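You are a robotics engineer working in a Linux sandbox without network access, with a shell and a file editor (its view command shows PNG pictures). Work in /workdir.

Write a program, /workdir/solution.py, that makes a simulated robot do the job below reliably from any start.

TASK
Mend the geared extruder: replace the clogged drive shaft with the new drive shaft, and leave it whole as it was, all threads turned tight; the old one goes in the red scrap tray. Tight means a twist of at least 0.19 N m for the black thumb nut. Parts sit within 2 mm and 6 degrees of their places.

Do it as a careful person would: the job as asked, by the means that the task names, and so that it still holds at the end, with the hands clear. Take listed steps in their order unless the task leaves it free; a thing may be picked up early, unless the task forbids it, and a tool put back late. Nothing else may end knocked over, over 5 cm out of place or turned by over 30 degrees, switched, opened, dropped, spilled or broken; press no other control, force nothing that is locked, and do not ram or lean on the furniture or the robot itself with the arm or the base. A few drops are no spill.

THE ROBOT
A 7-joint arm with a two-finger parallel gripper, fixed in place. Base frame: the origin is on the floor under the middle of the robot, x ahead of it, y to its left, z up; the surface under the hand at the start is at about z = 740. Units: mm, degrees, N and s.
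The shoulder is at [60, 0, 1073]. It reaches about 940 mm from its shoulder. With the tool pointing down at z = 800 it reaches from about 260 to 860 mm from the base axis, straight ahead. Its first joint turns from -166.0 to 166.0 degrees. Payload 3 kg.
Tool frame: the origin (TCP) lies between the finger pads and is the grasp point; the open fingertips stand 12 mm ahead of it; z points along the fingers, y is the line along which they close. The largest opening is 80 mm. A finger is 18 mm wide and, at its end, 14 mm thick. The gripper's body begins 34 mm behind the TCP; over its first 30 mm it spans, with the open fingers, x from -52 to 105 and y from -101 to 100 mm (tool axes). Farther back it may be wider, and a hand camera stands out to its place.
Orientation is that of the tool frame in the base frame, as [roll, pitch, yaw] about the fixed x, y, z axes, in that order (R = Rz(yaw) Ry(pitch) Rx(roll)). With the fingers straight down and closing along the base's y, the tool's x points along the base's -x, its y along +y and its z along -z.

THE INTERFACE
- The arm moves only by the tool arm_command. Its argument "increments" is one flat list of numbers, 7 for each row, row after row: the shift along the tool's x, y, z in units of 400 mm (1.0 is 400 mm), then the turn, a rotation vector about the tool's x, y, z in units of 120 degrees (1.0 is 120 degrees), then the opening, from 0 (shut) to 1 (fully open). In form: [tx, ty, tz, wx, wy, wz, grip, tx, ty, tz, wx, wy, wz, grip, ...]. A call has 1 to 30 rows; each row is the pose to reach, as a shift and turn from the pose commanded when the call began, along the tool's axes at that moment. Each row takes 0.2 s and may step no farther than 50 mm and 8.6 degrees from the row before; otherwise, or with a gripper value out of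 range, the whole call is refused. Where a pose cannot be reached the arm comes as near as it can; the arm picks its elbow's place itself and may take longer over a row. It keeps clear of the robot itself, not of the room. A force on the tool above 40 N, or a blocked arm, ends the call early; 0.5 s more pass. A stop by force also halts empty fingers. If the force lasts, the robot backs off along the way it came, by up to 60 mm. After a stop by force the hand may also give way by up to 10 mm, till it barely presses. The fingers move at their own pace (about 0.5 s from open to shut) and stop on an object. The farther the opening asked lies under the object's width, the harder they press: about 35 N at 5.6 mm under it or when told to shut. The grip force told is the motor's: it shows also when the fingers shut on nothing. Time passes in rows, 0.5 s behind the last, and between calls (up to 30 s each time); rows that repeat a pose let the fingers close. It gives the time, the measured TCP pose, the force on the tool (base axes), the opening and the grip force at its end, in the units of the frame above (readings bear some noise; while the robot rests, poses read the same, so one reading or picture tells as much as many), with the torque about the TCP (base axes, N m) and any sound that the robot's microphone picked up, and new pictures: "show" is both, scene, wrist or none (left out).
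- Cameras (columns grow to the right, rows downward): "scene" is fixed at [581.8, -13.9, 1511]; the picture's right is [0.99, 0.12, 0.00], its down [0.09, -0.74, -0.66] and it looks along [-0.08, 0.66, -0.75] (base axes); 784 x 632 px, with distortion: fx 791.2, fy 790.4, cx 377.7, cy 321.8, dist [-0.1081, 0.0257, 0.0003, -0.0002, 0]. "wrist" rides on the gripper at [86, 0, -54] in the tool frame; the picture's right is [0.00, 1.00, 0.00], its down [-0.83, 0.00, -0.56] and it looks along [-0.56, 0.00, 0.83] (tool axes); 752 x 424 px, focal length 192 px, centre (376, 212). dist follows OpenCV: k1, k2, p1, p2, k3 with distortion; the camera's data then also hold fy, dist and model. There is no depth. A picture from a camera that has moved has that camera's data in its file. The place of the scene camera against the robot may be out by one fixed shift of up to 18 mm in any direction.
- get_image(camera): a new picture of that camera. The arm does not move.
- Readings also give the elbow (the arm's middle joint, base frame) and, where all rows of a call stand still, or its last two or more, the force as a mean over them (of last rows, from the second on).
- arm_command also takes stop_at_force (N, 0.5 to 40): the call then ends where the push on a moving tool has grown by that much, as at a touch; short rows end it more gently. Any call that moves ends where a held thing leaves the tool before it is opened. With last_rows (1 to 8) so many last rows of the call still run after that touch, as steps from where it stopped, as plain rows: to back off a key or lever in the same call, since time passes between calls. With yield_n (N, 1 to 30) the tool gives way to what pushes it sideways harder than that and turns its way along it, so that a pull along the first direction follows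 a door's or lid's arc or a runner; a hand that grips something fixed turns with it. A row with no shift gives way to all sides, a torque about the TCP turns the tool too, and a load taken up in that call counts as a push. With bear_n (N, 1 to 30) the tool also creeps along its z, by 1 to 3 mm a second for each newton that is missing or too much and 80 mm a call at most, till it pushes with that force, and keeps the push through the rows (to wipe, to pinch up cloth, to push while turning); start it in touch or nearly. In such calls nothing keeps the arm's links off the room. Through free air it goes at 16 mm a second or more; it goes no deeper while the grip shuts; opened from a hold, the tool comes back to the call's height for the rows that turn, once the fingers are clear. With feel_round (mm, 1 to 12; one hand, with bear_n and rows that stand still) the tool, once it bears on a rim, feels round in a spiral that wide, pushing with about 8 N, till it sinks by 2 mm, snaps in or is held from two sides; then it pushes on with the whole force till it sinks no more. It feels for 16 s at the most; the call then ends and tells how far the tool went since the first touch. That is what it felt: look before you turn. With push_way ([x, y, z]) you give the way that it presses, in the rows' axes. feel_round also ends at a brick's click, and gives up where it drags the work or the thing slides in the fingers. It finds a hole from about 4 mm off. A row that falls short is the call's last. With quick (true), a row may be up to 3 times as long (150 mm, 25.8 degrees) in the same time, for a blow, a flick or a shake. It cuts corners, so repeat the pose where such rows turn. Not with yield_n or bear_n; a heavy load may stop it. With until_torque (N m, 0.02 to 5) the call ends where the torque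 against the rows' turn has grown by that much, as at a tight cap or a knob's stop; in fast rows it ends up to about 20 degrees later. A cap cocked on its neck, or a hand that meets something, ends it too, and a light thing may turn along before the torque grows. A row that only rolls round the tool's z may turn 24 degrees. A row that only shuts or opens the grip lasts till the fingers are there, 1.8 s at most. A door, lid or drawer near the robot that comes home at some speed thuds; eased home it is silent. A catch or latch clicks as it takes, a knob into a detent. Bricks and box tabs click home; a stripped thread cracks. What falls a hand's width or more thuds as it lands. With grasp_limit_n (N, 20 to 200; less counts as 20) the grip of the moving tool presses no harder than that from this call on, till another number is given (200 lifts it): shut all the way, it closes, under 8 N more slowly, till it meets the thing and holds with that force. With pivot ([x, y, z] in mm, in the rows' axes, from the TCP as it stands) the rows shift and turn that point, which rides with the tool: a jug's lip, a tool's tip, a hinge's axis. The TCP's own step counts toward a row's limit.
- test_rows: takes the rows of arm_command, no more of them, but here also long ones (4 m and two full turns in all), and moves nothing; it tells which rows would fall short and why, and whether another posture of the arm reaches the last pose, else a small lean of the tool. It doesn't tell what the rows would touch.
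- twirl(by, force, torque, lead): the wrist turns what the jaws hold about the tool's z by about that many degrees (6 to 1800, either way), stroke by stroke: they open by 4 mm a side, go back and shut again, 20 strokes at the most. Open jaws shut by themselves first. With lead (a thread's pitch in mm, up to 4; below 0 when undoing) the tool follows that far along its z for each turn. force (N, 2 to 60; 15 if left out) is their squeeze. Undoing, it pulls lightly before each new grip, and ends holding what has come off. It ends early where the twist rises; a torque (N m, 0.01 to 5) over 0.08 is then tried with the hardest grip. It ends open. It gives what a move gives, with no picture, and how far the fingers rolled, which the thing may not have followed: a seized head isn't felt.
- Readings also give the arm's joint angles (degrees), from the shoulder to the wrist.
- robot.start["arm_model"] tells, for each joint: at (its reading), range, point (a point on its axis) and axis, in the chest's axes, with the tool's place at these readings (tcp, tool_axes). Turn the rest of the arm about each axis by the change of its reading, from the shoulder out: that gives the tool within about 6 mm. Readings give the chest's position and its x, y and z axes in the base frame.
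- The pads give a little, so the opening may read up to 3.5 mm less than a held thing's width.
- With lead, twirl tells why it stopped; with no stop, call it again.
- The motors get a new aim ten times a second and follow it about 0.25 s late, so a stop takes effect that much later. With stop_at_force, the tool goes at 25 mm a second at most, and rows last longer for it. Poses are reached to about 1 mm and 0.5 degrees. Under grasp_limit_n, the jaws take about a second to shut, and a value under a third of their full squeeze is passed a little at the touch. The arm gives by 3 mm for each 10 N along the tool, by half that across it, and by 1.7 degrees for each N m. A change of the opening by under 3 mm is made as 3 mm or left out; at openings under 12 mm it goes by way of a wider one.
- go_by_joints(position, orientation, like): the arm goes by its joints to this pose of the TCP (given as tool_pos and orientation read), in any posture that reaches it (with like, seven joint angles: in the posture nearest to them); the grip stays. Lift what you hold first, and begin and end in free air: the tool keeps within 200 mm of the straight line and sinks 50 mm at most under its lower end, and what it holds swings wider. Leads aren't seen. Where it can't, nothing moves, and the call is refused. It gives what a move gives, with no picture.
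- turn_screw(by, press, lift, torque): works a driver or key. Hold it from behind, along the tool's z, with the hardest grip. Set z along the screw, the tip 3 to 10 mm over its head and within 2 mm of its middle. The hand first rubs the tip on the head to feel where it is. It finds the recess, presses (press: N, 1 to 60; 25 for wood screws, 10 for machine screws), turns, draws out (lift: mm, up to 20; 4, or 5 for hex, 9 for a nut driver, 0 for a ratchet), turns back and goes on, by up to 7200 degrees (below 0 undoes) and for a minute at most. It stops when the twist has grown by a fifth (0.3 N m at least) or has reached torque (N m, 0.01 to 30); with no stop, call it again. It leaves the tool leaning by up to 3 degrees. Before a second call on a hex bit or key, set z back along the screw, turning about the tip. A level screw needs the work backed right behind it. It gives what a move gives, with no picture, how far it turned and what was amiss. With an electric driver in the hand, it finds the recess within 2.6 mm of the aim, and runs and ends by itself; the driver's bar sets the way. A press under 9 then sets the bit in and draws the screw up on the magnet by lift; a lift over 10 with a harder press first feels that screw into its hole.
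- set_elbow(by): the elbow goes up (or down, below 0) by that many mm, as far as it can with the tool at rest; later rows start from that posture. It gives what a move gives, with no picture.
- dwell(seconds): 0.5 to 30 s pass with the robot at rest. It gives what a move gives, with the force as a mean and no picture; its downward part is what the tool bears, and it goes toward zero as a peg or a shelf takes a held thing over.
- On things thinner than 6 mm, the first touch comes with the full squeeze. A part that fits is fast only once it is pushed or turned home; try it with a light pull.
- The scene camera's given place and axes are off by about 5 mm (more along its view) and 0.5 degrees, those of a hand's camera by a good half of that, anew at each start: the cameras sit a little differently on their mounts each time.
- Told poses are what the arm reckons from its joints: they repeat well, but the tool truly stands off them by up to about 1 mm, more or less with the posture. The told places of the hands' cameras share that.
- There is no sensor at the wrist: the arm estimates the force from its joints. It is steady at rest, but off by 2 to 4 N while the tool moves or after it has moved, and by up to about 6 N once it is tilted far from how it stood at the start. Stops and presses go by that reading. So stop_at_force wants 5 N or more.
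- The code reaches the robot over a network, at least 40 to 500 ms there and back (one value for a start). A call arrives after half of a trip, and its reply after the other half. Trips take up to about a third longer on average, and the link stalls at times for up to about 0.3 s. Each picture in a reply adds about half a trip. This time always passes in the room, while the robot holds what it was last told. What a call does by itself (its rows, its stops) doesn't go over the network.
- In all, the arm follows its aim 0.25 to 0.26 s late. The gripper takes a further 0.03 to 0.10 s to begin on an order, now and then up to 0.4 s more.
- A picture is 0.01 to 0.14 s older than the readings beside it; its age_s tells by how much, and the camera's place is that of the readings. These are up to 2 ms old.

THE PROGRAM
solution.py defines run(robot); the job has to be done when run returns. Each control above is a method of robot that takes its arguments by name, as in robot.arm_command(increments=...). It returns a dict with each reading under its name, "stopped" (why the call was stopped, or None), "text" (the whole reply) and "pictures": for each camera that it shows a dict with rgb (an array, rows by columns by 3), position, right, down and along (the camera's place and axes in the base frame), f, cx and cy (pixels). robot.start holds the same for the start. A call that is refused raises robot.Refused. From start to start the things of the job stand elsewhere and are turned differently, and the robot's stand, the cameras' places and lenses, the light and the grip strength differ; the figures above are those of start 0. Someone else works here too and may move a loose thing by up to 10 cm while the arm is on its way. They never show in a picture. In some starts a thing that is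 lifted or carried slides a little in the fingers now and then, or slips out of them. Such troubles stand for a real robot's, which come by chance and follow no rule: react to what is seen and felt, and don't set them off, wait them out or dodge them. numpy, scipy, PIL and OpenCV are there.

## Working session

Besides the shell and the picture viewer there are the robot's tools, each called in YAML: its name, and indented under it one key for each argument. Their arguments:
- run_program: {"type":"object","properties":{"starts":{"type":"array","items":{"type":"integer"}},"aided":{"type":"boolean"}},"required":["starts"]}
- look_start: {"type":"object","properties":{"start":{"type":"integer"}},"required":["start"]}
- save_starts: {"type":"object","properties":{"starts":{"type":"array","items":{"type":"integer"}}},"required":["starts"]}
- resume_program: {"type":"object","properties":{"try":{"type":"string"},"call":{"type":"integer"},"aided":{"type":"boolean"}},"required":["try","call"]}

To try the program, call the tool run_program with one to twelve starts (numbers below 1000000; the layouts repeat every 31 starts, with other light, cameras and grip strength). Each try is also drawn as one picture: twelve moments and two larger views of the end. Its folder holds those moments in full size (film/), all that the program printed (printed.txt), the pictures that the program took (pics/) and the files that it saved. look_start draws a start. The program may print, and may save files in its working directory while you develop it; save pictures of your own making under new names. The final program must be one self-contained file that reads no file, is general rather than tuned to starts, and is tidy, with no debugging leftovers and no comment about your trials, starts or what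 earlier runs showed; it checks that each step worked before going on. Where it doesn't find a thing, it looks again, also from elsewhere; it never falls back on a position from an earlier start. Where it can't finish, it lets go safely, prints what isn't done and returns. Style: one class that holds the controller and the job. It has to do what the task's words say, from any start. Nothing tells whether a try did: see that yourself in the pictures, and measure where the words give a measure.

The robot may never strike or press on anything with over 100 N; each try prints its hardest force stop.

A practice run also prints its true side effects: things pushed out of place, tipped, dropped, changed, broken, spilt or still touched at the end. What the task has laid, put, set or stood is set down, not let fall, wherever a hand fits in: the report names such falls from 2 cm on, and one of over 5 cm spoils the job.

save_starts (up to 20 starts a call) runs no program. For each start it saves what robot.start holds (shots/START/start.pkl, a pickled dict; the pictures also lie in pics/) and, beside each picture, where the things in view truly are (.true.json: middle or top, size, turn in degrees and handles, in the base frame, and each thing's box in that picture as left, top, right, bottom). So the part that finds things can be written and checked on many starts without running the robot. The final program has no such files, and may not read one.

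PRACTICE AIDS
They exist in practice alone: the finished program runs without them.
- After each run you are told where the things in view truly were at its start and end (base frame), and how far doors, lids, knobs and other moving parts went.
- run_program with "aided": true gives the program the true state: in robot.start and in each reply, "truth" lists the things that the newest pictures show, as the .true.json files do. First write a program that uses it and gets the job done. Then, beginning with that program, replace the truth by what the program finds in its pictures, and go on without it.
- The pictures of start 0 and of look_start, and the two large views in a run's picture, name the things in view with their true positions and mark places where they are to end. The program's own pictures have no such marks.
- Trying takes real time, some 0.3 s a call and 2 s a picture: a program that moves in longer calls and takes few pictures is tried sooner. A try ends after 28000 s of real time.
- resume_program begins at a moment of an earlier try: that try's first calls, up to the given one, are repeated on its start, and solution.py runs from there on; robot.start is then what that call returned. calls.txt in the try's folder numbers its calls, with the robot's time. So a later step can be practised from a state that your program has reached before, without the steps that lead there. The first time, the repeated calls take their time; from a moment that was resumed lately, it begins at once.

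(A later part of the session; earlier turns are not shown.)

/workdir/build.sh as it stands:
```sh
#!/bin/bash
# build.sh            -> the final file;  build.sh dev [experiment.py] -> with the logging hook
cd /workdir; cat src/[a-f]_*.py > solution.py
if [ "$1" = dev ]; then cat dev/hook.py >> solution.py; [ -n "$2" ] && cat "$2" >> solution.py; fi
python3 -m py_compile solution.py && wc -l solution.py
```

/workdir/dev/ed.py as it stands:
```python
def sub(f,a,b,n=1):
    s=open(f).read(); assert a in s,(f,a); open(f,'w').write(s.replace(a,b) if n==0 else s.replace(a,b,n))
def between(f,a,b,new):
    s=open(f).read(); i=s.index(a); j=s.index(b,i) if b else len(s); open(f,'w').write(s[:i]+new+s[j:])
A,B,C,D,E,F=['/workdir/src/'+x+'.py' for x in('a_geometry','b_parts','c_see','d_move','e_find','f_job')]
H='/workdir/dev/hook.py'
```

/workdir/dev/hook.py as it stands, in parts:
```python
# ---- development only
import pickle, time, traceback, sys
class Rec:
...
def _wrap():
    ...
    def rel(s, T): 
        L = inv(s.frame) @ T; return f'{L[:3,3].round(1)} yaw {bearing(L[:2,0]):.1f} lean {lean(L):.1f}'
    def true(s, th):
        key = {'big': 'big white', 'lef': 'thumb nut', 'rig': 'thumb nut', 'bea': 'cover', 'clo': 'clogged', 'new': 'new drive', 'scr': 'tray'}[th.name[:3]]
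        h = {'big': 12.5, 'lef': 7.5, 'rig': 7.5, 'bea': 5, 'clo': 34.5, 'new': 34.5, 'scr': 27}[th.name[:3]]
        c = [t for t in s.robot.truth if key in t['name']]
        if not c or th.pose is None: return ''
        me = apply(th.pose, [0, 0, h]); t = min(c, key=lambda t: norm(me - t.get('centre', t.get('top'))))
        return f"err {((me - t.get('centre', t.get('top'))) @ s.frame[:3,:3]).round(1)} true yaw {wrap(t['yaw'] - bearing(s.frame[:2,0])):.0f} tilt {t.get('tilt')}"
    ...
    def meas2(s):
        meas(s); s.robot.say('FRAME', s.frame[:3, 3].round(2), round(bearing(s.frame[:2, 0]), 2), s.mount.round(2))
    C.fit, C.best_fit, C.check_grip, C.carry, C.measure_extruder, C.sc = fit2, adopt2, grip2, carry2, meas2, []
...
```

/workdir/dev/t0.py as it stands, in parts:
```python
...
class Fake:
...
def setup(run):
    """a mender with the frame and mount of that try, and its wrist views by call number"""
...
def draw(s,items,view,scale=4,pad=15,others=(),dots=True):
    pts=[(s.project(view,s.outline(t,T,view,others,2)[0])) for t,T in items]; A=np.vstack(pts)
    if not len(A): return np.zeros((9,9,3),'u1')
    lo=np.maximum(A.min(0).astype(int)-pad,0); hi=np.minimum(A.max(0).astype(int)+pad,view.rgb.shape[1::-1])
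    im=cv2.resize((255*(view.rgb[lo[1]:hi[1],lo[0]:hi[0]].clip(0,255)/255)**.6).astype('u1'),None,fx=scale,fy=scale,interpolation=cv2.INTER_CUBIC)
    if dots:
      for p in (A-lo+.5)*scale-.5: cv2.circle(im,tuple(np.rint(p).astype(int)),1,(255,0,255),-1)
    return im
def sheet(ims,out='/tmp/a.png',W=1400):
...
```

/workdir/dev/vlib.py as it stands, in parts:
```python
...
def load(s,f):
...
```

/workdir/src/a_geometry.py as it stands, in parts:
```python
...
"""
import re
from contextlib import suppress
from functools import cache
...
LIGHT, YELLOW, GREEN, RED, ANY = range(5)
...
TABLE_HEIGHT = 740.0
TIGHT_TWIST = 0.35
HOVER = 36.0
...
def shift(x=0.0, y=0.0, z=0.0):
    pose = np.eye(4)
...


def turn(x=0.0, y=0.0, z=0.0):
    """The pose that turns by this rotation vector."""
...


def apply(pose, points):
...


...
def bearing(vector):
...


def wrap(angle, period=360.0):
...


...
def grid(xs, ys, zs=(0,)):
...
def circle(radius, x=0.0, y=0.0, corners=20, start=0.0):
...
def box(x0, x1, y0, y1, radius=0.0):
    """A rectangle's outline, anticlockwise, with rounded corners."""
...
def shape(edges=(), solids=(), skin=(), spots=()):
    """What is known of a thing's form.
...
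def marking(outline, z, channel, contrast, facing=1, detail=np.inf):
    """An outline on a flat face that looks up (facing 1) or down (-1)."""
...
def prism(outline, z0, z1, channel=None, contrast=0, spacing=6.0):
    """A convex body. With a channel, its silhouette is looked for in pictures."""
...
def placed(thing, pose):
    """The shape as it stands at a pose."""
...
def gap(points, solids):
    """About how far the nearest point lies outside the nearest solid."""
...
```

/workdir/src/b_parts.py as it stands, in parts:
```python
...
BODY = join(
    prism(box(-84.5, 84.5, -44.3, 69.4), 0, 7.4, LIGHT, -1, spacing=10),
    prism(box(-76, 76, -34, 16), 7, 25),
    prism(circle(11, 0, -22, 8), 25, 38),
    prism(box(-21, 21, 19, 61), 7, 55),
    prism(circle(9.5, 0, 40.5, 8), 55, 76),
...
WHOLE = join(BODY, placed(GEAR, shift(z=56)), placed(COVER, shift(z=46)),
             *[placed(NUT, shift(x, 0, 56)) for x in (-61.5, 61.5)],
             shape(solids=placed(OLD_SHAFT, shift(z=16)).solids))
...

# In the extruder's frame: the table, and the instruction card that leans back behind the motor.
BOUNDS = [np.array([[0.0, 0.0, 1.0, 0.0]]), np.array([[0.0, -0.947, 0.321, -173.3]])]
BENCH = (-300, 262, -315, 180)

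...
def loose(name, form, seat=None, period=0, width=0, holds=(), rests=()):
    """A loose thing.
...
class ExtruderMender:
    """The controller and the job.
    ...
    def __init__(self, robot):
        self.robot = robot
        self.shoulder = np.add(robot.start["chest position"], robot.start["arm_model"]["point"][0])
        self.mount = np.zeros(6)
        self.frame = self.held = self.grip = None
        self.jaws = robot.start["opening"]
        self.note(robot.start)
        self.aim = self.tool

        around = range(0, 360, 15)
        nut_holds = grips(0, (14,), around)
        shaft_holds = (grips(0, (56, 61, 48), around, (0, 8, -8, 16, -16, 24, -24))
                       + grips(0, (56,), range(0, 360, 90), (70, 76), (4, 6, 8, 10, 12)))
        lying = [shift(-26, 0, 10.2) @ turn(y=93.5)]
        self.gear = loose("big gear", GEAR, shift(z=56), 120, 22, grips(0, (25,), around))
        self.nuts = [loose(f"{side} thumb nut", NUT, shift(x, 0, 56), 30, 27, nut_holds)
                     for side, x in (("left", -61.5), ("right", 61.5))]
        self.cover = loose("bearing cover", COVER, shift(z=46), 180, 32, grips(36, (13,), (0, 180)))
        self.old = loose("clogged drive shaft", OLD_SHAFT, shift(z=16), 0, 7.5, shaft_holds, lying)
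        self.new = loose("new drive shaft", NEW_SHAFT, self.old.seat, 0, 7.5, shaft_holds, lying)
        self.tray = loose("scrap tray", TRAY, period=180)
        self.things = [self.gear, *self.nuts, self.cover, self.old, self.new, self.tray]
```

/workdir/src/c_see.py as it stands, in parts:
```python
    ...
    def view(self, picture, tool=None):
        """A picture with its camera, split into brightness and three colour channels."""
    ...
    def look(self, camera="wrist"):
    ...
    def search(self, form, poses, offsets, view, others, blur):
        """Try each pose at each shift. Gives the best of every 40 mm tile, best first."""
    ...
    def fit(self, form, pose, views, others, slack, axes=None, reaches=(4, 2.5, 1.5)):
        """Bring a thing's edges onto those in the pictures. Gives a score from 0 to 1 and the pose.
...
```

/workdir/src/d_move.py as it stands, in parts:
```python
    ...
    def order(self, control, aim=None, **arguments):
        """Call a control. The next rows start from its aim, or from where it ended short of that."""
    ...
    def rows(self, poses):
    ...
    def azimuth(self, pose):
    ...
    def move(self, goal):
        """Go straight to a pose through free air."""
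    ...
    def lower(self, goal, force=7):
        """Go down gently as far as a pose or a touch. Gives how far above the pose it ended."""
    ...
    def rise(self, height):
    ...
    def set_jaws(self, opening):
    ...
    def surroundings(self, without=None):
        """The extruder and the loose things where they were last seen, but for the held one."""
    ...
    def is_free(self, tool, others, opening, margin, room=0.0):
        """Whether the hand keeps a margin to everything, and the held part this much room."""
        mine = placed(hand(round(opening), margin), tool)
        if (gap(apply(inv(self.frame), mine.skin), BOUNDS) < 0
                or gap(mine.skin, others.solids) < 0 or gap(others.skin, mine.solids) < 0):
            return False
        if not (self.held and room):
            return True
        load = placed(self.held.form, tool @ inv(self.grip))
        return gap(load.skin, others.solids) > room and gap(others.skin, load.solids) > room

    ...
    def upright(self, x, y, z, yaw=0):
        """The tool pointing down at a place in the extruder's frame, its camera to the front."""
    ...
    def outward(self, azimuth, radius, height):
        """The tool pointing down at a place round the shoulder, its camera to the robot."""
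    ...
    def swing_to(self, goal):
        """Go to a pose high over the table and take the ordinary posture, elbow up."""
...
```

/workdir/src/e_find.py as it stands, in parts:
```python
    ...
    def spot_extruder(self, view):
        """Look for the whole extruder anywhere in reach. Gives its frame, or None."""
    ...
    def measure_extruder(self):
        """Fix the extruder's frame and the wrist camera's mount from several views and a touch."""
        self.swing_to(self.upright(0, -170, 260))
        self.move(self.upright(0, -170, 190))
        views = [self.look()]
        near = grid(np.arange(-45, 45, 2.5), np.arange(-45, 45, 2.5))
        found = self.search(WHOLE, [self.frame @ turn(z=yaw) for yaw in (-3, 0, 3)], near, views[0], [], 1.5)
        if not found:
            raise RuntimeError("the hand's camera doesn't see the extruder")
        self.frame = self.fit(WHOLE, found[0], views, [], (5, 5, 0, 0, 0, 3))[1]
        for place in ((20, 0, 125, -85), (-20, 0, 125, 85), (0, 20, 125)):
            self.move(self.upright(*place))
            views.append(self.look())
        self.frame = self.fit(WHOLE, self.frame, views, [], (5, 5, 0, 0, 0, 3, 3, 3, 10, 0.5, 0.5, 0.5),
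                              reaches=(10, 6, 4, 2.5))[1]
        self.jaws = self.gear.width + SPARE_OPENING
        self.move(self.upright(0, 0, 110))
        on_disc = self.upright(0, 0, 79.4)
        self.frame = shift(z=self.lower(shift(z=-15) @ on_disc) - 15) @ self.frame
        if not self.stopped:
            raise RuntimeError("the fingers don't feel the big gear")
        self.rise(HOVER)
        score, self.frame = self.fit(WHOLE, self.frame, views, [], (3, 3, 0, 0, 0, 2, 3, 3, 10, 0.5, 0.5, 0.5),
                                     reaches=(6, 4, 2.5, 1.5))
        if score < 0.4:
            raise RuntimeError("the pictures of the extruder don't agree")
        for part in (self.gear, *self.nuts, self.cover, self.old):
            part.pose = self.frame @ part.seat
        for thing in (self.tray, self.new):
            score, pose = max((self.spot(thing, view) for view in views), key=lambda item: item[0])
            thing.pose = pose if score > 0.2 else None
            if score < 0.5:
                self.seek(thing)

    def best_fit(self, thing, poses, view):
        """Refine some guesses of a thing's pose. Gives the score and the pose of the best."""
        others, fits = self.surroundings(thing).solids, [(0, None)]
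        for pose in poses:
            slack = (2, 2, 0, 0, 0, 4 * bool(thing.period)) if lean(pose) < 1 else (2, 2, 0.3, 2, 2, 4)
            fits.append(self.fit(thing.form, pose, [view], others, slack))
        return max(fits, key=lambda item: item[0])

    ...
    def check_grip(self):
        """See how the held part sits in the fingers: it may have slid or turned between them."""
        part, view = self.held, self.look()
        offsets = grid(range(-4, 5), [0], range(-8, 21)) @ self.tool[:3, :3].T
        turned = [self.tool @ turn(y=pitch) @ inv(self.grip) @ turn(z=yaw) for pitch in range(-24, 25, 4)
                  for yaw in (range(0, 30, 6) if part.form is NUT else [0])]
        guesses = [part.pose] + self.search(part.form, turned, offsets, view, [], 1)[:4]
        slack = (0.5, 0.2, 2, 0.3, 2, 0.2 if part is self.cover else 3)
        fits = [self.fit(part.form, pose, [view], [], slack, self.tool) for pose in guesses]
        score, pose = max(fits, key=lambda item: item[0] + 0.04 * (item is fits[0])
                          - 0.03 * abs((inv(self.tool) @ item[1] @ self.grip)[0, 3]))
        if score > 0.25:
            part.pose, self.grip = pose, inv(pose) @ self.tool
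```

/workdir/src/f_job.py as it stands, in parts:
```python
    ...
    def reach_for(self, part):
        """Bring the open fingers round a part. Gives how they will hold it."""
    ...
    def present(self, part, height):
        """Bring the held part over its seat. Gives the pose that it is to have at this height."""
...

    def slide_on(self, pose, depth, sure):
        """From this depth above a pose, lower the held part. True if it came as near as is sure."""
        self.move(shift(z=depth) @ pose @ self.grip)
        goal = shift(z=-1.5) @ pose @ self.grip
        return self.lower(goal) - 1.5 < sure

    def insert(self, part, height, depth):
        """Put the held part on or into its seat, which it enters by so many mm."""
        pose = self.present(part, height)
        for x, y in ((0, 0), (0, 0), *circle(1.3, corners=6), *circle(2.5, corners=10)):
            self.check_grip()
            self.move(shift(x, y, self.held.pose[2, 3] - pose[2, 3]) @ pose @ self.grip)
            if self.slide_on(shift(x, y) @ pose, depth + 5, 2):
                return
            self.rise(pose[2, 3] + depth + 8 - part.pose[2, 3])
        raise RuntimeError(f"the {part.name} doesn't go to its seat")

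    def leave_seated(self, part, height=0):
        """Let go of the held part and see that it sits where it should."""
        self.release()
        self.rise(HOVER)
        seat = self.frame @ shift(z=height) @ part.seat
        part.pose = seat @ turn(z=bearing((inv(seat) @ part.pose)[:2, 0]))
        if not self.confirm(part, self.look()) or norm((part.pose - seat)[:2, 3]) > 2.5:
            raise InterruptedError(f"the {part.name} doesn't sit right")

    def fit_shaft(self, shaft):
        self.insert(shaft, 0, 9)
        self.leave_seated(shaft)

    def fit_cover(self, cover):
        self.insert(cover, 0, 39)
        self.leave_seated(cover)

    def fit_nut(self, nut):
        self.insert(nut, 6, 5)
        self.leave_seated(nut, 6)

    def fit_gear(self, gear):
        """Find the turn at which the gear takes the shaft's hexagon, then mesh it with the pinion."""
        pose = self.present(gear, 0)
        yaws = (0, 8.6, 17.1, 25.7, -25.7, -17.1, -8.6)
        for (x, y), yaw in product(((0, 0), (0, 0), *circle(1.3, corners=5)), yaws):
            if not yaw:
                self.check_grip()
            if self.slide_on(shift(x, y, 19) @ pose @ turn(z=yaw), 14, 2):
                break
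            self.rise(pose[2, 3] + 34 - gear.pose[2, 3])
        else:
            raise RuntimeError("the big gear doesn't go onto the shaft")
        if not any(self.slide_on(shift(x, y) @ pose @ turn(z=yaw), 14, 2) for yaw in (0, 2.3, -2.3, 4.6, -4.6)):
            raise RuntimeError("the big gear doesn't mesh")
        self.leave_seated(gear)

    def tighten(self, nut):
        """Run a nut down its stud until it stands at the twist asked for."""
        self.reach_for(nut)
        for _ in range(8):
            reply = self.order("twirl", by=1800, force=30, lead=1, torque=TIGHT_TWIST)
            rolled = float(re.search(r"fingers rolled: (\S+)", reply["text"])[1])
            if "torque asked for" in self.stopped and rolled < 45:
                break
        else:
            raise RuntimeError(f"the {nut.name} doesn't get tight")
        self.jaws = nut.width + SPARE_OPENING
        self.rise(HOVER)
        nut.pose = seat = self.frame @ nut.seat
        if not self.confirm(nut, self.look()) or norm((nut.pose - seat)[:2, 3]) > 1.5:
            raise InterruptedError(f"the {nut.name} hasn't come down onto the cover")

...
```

View /tmp/a.png

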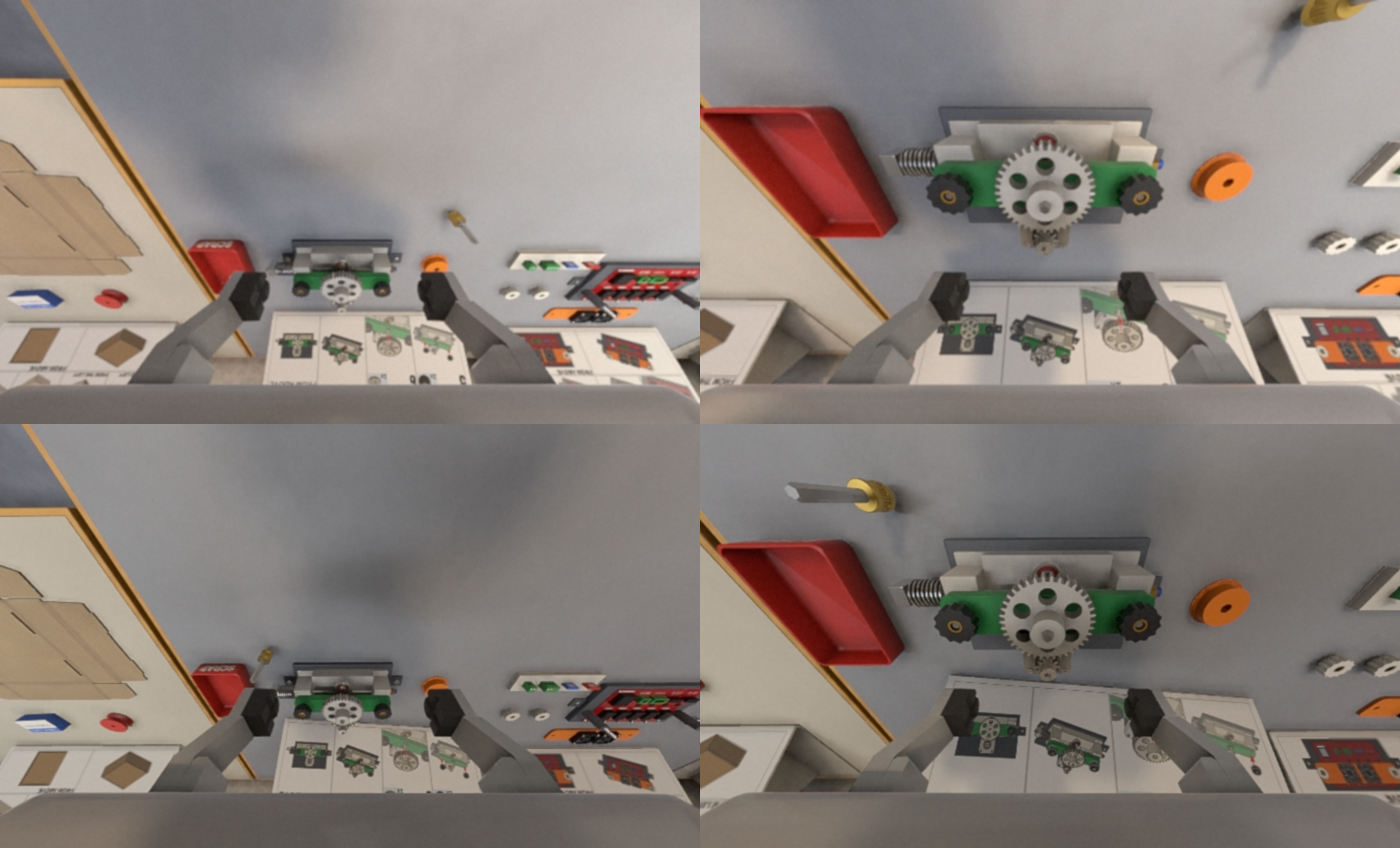

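```bash
cd /workdir/dev
python3 - <<'E'
from ed import *
sub(A,"import re\n","")
between(B,"# In the extruder's frame: the table","BENCH =","""# The instruction card leans back behind the motor. The hand keeps in front of its whole plane.
CARD = placed(shape(marking(box(-210, 210, 0, 282), 0, LIGHT, 1).edges,
                    prism(box(-600, 600, 0, 300), -200, 0, spacing=600).solids), turn(x=70))

# Where loose things may lie, in the extruder's frame.
""")
sub(B,"BENCH = (-300, 262, -315, 180)","BENCH = (-300, 262, -315, 220)")
sub(B,"""        self.things = [self.gear, *self.nuts, self.cover, self.old, self.new, self.tray]""",
"""        self.card = loose("instruction card", CARD)
        self.things = [self.gear, *self.nuts, self.cover, self.old, self.new, self.tray, self.card]""")
sub(D,"(gap(apply(inv(self.frame), mine.skin), BOUNDS) < 0\n","(mine.skin[:, 2].min() < self.frame[2, 3]\n")
between(E,"        self.swing_to(self.upright(0, -170, 260))","        for place in","""        reach = norm((self.frame[:3, 3] - self.shoulder)[:2])
        self.swing_to(self.outward(self.azimuth(self.frame), reach - 170, TABLE_HEIGHT + 260))
        self.rise(-70)
        views = [self.look()]
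        near = grid(np.arange(-45, 45, 2.5), np.arange(-45, 45, 2.5))
        fits = [self.fit(WHOLE, pose, views, [], (5, 5, 0, 0, 0, 3)) for flip in (0, 180)
                for pose in self.search(WHOLE, [self.frame @ turn(z=flip + yaw) for yaw in (-3, 0, 3)],
                                        near, views[0], [], 1.5)[:2]]
        if not fits:
            raise RuntimeError("the hand's camera doesn't see the extruder")
        self.frame = max(fits, key=lambda item: item[0])[1]
""")
sub(E,"""            part.pose = self.frame @ part.seat
""","""            part.pose = self.frame @ part.seat
        self.find_card(views[1:])
""")
sub(E,"    def best_fit(","""    def find_card(self, views):
        \"\"\"Find the instruction card, if one stands behind the extruder.\"\"\"
        behind = grid(range(-150, 151, 10), range(90, 280, 3)) @ self.frame[:3, :3].T
        others = self.surroundings().solids
        found = self.search(CARD, [self.frame @ turn(z=yaw) for yaw in range(-12, 13, 2)],
                            behind, views[-1], others, 2)
        score, pose = max((self.fit(CARD, pose, views, others, (10, 5, 0, 0, 0, 2), reaches=(6, 4, 2.5))
                           for pose in found[:6]), key=lambda item: item[0])
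        self.card.pose = pose if score > 0.1 else None

    def best_fit(""")
between(E,"        slack = (0.5, 0.2, 2, 0.3, 2, 0.2","        fits = ","""        slack = (0.5, 0.2, 2, 0.3, 2, 3 if 0 < part.period < 180 else 0)
""")
sub(E,"""        if score > 0.25:
""","""        moved = norm(apply(pose, part.form.skin) - apply(part.pose, part.form.skin), axis=1).max()
        if score > 0.25 and (part.period or moved > 2):
""")
between(F,"    def slide_on(","    def leave_seated","""    def slide_on(self, pose, depth, sure):
        \"\"\"From this depth above a pose, lower the held part. True if it came as near as is sure.\"\"\"
        self.move(shift(z=depth) @ pose @ self.grip)
        return self.lower(shift(z=-4) @ pose @ self.grip) - 4 < sure

    def insert(self, part, height, depth, sure):
        \"\"\"Put the held part on or into its seat, which it enters by so many mm.\"\"\"
        pose = self.present(part, height)
        for x, y in ((0, 0), *circle(1.4, corners=6), (0, 0), *circle(2.8, corners=12)):
            self.check_grip()
            self.move(shift(x, y, part.pose[2, 3] - pose[2, 3]) @ pose @ self.grip)
            if self.slide_on(shift(x, y) @ pose, depth + 5, sure):
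                return
            self.rise(pose[2, 3] + depth + 8 - part.pose[2, 3])
        raise InterruptedError(f"the {part.name} doesn't go to its seat")

""")
sub(F,"self.insert(shaft, 0, 9)","self.insert(shaft, 0, 10, 4.5)")
sub(F,"self.insert(cover, 0, 39)","self.insert(cover, 0, 39, 4)")
sub(F,"self.insert(nut, 6, 5)","self.insert(nut, 6, 5, 2.5)")
sub(F,"shift(x, y, 19) @ pose @ turn(z=yaw), 14, 2)","shift(x, y, 19) @ pose @ turn(z=yaw), 14, 3)")
sub(F,"turn(z=yaw), 14, 2) for yaw","turn(z=yaw), 14, 4) for yaw")
between(F,"    def tighten(","        self.rise(HOVER)\n        nut.pose = seat","""    def wrench(self, start, twist):
        \"\"\"One slow stroke with the hardest grip. True if it ended at this twist.\"\"\"
        self.move(start)
        poses = [start @ turn(z=1.5 * row) for row in range(30)]
        opening, self.jaws = self.jaws, 0
        self.order("arm_command", poses[-1], increments=self.rows(poses), until_torque=twist)
        reached = "torque" in self.stopped
        self.set_jaws(opening)
        return reached

    def tighten(self, nut):
        \"\"\"Run a nut down its stud, then wrench it until three strokes have ended at a firm twist.\"\"\"
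        grip = self.reach_for(nut)
        for _ in range(6):
            self.order("twirl", by=1800, force=30, lead=1, torque=TIGHT_TWIST)
            if "torque asked for" in self.stopped:
                break
        start = shift(z=(self.frame @ nut.seat - nut.pose)[2, 3]) @ nut.pose @ grip
        firm = 0
        for stroke in range(10):
            firm += self.wrench(start @ turn(z=11 * stroke % 30), TIGHT_TWIST + 0.1 * (stroke < 5))
            if firm == 3:
                break
        else:
            raise InterruptedError(f"the {nut.name} doesn't get tight")
""")
sub(H,"s.mount.round(2))","s.mount.round(2), 'CARD', rel(s, s.card.pose) if s.card.pose is not None else None)")
E
cat > t11.py <<'E'
from t0 import *
ims=[]
for run in ('028_start0','028_start1','028_start16','027_start0'):
    m,V=setup(run); ks=[k for k in V if k<12]; sc=[]; f=ExtruderMender.fit
    m.fit=lambda *a,**k: (lambda r:(sc.append((round(float(r[0]),2),(inv(m.frame)@r[1])[:2,3].round().tolist())),r)[1])(f(m,*a,**k))
    for p in (m.gear,*m.nuts,m.cover): p.pose=m.frame@p.seat
    t=time.time(); m.find_card([V[k] for k in ks[1:]]); L=inv(m.frame)@m.card.pose; print(run,sc,L[:2,3],bearing(L[:2,0]),time.time()-t)
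    sc=[]; near=grid(np.arange(-45,45,2.5),np.arange(-45,45,2.5)); m.mount*=0; v=[V[ks[0]]]
    for flip in (0,180):
        for p in m.search(WHOLE,[m.frame@turn(z=flip+y) for y in (-3,0,3)],near,v[0],[],1.5)[:2]: m.fit(WHOLE,p,v,[],(5,5,0,0,0,3))
    print('  flip',sc)
    if run in('028_start1',): ims+=[draw(m,[(CARD,m.card.pose)],V[k],1,400) for k in ks[2:]]
sheet(ims,W=1504)
E
python3 t11.py
```

```text
Traceback (most recent call last):
  File "/workdir/dev/t11.py", line 4, in <module>
    m,V=setup(run); ks=[k for k in V if k<12]; sc=[]; f=ExtruderMender.fit
        ~~~~~^^^^^
  File "/workdir/dev/t0.py", line 14, in setup
    log=open(f'/workdir/runs/{run}/log.txt').read(); k=re.search(r'FRAME \[(.*?)\] (\S+) \[(.*?)\]',log)
                                                       ^^
NameError: name 're' is not defined. Did you mean: 'rec'? Or did you forget to import 're'?
```

```bash
cd /workdir/dev; sed -i '1s/.*/import pickle,json,glob,time,sys,re/' t0.py; sed -i 's/^import pickle, time, traceback, sys/import pickle, time, traceback, sys, re/' hook.py; python3 t11.py
```

```text
028_start0 [(0.53, [-48.0, 181.0]), (0.52, [-49.0, 181.0]), (0.5, [-24.0, 181.0]), (0.53, [-49.0, 181.0]), (0.53, [-47.0, 181.0]), (0.43, [-85.0, 181.0])] [-47.47 180.58] 0.11031045331768564 2.003553867340088
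  flip [(0.35, [1.0, 4.0]), (0.34, [1.0, 4.0]), (0.34, [1.0, 4.0]), (0.33, [1.0, 4.0])]
028_start1 [(0.49, [-81.0, 141.0]), (0.47, [-80.0, 141.0]), (0.41, [-110.0, 145.0]), (0.41, [-110.0, 145.0]), (0.38, [-120.0, 146.0]), (0.36, [-126.0, 147.0])] [-81.16 141.39] -7.0959454322691045 2.0277762413024902
  flip [(0.56, [-3.0, -3.0]), (0.57, [-3.0, -3.0]), (0.55, [-3.0, -3.0]), (0.55, [-3.0, -3.0])]
028_start16 [(0.72, [-64.0, 212.0]), (0.71, [-64.0, 212.0]), (0.72, [-64.0, 212.0]), (0.73, [-58.0, 211.0]), (0.72, [-64.0, 212.0]), (0.56, [-115.0, 217.0])] [-58.33 211.15] -5.587351942798476 2.0761537551879883
  flip [(0.53, [-1.0, 2.0]), (0.52, [-1.0, 2.0]), (0.53, [-1.0, 2.0]), (0.53, [-1.0, 2.0])]
027_start0 [(0.02, [59.0, 90.0]), (0.04, [-142.0, 140.0]), (0.01, [-140.0, 99.0]), (0.71, [-155.0, 180.0]), (0.01, [70.0, 102.0]), (0.02, [72.0, 108.0])] [-155.21  180.36] 0.11054966341273738 1.4596776962280273
  flip [(0.03, [-16.0, 15.0]), (0.03, [-16.0, 15.0]), (0.04, [-37.0, 18.0]), (0.04, [-37.0, 18.0])]
```

```bash
cd /workdir/dev; cat > t12.py <<'E'
from t0 import *
def flips(m,F,v,sl):
    out=[]
    for flip in (0,180):
        G=F@turn(z=flip); out.append(round(float(m.fit(BODY,G,[v],placed(WHOLE,G).solids,sl)[0]),2))
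    return out
if sys.argv[1]=='w':
  for run in ('028_start0','028_start1','028_start16'):
    m,V=setup(run); ks=[k for k in V if k<12]; m.mount*=0; v=V[ks[0]]
    F=m.fit(WHOLE,m.frame,[v],[],(5,5,0,0,0,3),reaches=(8,6,4,2.5,1.5))[1]; print(run,flips(m,F,v,(1,1,0,0,0,.5)))
else:
  for st in range(int(sys.argv[1]),31,4):
    r=Fake(); r.start=pickle.load(open(f'/workdir/shots/{st}/start.pkl','rb')); m=ExtruderMender(r)
    tr={t['name']:t for t in json.load(open(f'/workdir/shots/{st}/pics/000_scene.true.json'))['things']}
    v=m.view(r.start['pictures']['scene']); fits=[]; f=ExtruderMender.fit
    m.fit=lambda *a,**k: (lambda r:(fits.append(r),r)[1])(f(m,*a,**k))
    F=m.spot_extruder(v); s,P=max(fits,key=lambda x:x[0]); g=tr['big white gear']
    d=wrap(bearing(P[:2,0])-g['yaw']); P=P@turn(z=180*(abs(d)>90))
    print(st,round(s,2),(P[:3,3]-g['centre']+[0,0,68]).round(),round(d),flips(m,P,v,(1,1,0,0,0,.5)),flush=True)
E
python3 t12.py w; for i in 0 1 2 3; do python3 t12.py $i > /tmp/o$i & done; wait; cat /tmp/o[0-3] | sort -n; nproc
```

```text
028_start0 [0.67, 0.1]
028_start1 [0.72, 0.12]
028_start16 [0.65, 0.09]
0 0.61 [-9. -1.  1.] 0 [0.76, 0.15]
1 0.55 [-1. 12.  4.] -1 [0.73, 0.13]
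2 0.52 [-24.  -3.   4.] 0 [0.75, 0.12]
3 0.56 [-14.  -3.  -8.] 1 [0.75, 0.12]
4 0.53 [ 4. 14.  7.] 0 [0.72, 0.02]
5 0.54 [-12.   0.  -5.] 0 [0.76, 0.0]
6 0.58 [-3. -2.  1.] 0 [0.75, 0.15]
7 0.55 [ -9. -10.   5.] 0 [0.73, 0.12]
8 0.55 [-1.  4. -3.] 1 [0.76, 0.13]
9 0.6 [-11.   2.  11.] 0 [0.77, 0.13]
10 0.56 [14. -5. -6.] 0 [0.76, 0.11]
11 0.59 [-3. -7. -2.] 0 [0.74, 0.13]
12 0.51 [ -9. -21.  12.] -1 [0.75, 0.11]
13 0.54 [-6. 17.  4.] 180 [0.74, 0.08]
14 0.55 [18.  4.  5.] -1 [0.75, 0.11]
15 0.52 [-7. 14. -5.] 0 [0.78, 0.12]
16 0.4 [18.  3.  3.] 0 [0.78, 0.11]
17 0.61 [ 3. 10. -5.] 0 [0.77, 0.15]
18 0.43 [ 8.  2. -7.] 0 [0.74, 0.1]
19 0.53 [ 8. 20. -4.] 0 [0.76, 0.11]
20 0.6 [ 1. -1.  8.] 0 [0.78, 0.13]
21 0.5 [6. 9. 7.] 0 [0.73, 0.15]
22 0.48 [ 1. -6.  1.] 0 [0.77, 0.11]
23 0.47 [-20.  -2.  -5.] 1 [0.75, 0.14]
24 0.54 [ 7. -0.  5.] 0 [0.78, 0.11]
25 0.59 [-18.  14.   4.] 0 [0.75, 0.14]
26 0.59 [-3.  3.  4.] 0 [0.74, 0.12]
27 0.54 [-5. 13. -0.] 1 [0.73, 0.11]
28 0.59 [  2. -21.  11.] 1 [0.75, 0.13]
29 0.59 [1. 4. 4.] 0 [0.71, 0.13]
30 0.53 [-20.  -5.  -1.] 1 [0.68, 0.16]
2
```

```bash
cd /workdir/dev; python3 - <<'E'
from ed import *
between(E,"        fits = [self.fit(WHOLE, pose @ turn(z=flip)","    def find_extruder","""        fits = [self.fit(WHOLE, pose, [view], [], (8, 8, 8, 1, 1, 4), reaches=(6, 4, 2.5, 1.5))
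                for pose in found[:6]]
        score, pose = max(fits, key=lambda item: item[0], default=(0, None))
        if score < 0.3:
            return None
        # Only the base plate tells the front from the back.
        score, pose = max((self.fit(BODY, way, [view], placed(WHOLE, way).solids, (1, 1, 0, 0, 0, 0.5))
                           for way in (pose, pose @ turn(z=180))), key=lambda item: item[0])
        return shift(*pose[:2, 3], TABLE_HEIGHT) @ turn(z=bearing(pose[:2, 0])) if score > 0.3 else None

""")
between(E,"        fits = [self.fit(WHOLE, pose, views, [], (5, 5, 0, 0, 0, 3)) for flip","        for place in","""        found = self.search(WHOLE, [self.frame @ turn(z=yaw) for yaw in (-3, 0, 3)], near, views[0], [], 1.5)
        if not found:
            raise RuntimeError("the hand's camera doesn't see the extruder")
        self.frame = self.fit(WHOLE, found[0], views, [], (5, 5, 0, 0, 0, 3))[1]
""")
E
cat > t12.py <<'E'
from t0 import *
for st in range(int(sys.argv[1]),31,2):
    r=Fake(); r.start=pickle.load(open(f'/workdir/shots/{st}/start.pkl','rb')); m=ExtruderMender(r)
    tr={t['name']:t for t in json.load(open(f'/workdir/shots/{st}/pics/000_scene.true.json'))['things']}
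    F=m.spot_extruder(m.view(r.start['pictures']['scene'])); g=tr['big white gear']
    print(st,(F[:2,3]-g['centre'][:2]).round(),round(wrap(bearing(F[:2,0])-g['yaw'])),end='; ',flush=True)
E
for i in 0 1; do OMP_NUM_THREADS=1 python3 t12.py $i > /tmp/o$i & done; wait; cat /tmp/o[01]; cd ..; ./build.sh dev
```

```text
0 [-9. -1.] 0; 2 [-24.  -4.] -1; 4 [ 4. 14.] 0; 6 [-3. -2.] 0; 8 [-2.  4.] 1; 10 [15. -5.] 0; 12 [ -9. -21.] -1; 14 [18.  4.] -1; 16 [18.  3.] 0; 18 [8. 2.] 0; 20 [ 1. -1.] 0; 22 [ 1. -7.] 0; 24 [ 7. -0.] 0; 26 [-3.  3.] 0; 28 [  2. -21.] 1; 30 [-20.  -5.] 1; 1 [-1. 12.] 0; 3 [-14.  -2.] 1; 5 [-12.   0.] 0; 7 [ -8. -10.] 0; 9 [-11.   2.] 0; 11 [-3. -7.] 0; 13 [-6. 17.] 0; 15 [-7. 14.] 0; 17 [ 3. 11.] 0; 19 [ 8. 20.] 0; 21 [6. 9.] 0; 23 [-20.  -1.] 1; 25 [-18.  14.] 0; 27 [-5. 13.] 0; 29 [0. 4.] 0; 1103 solution.py
```

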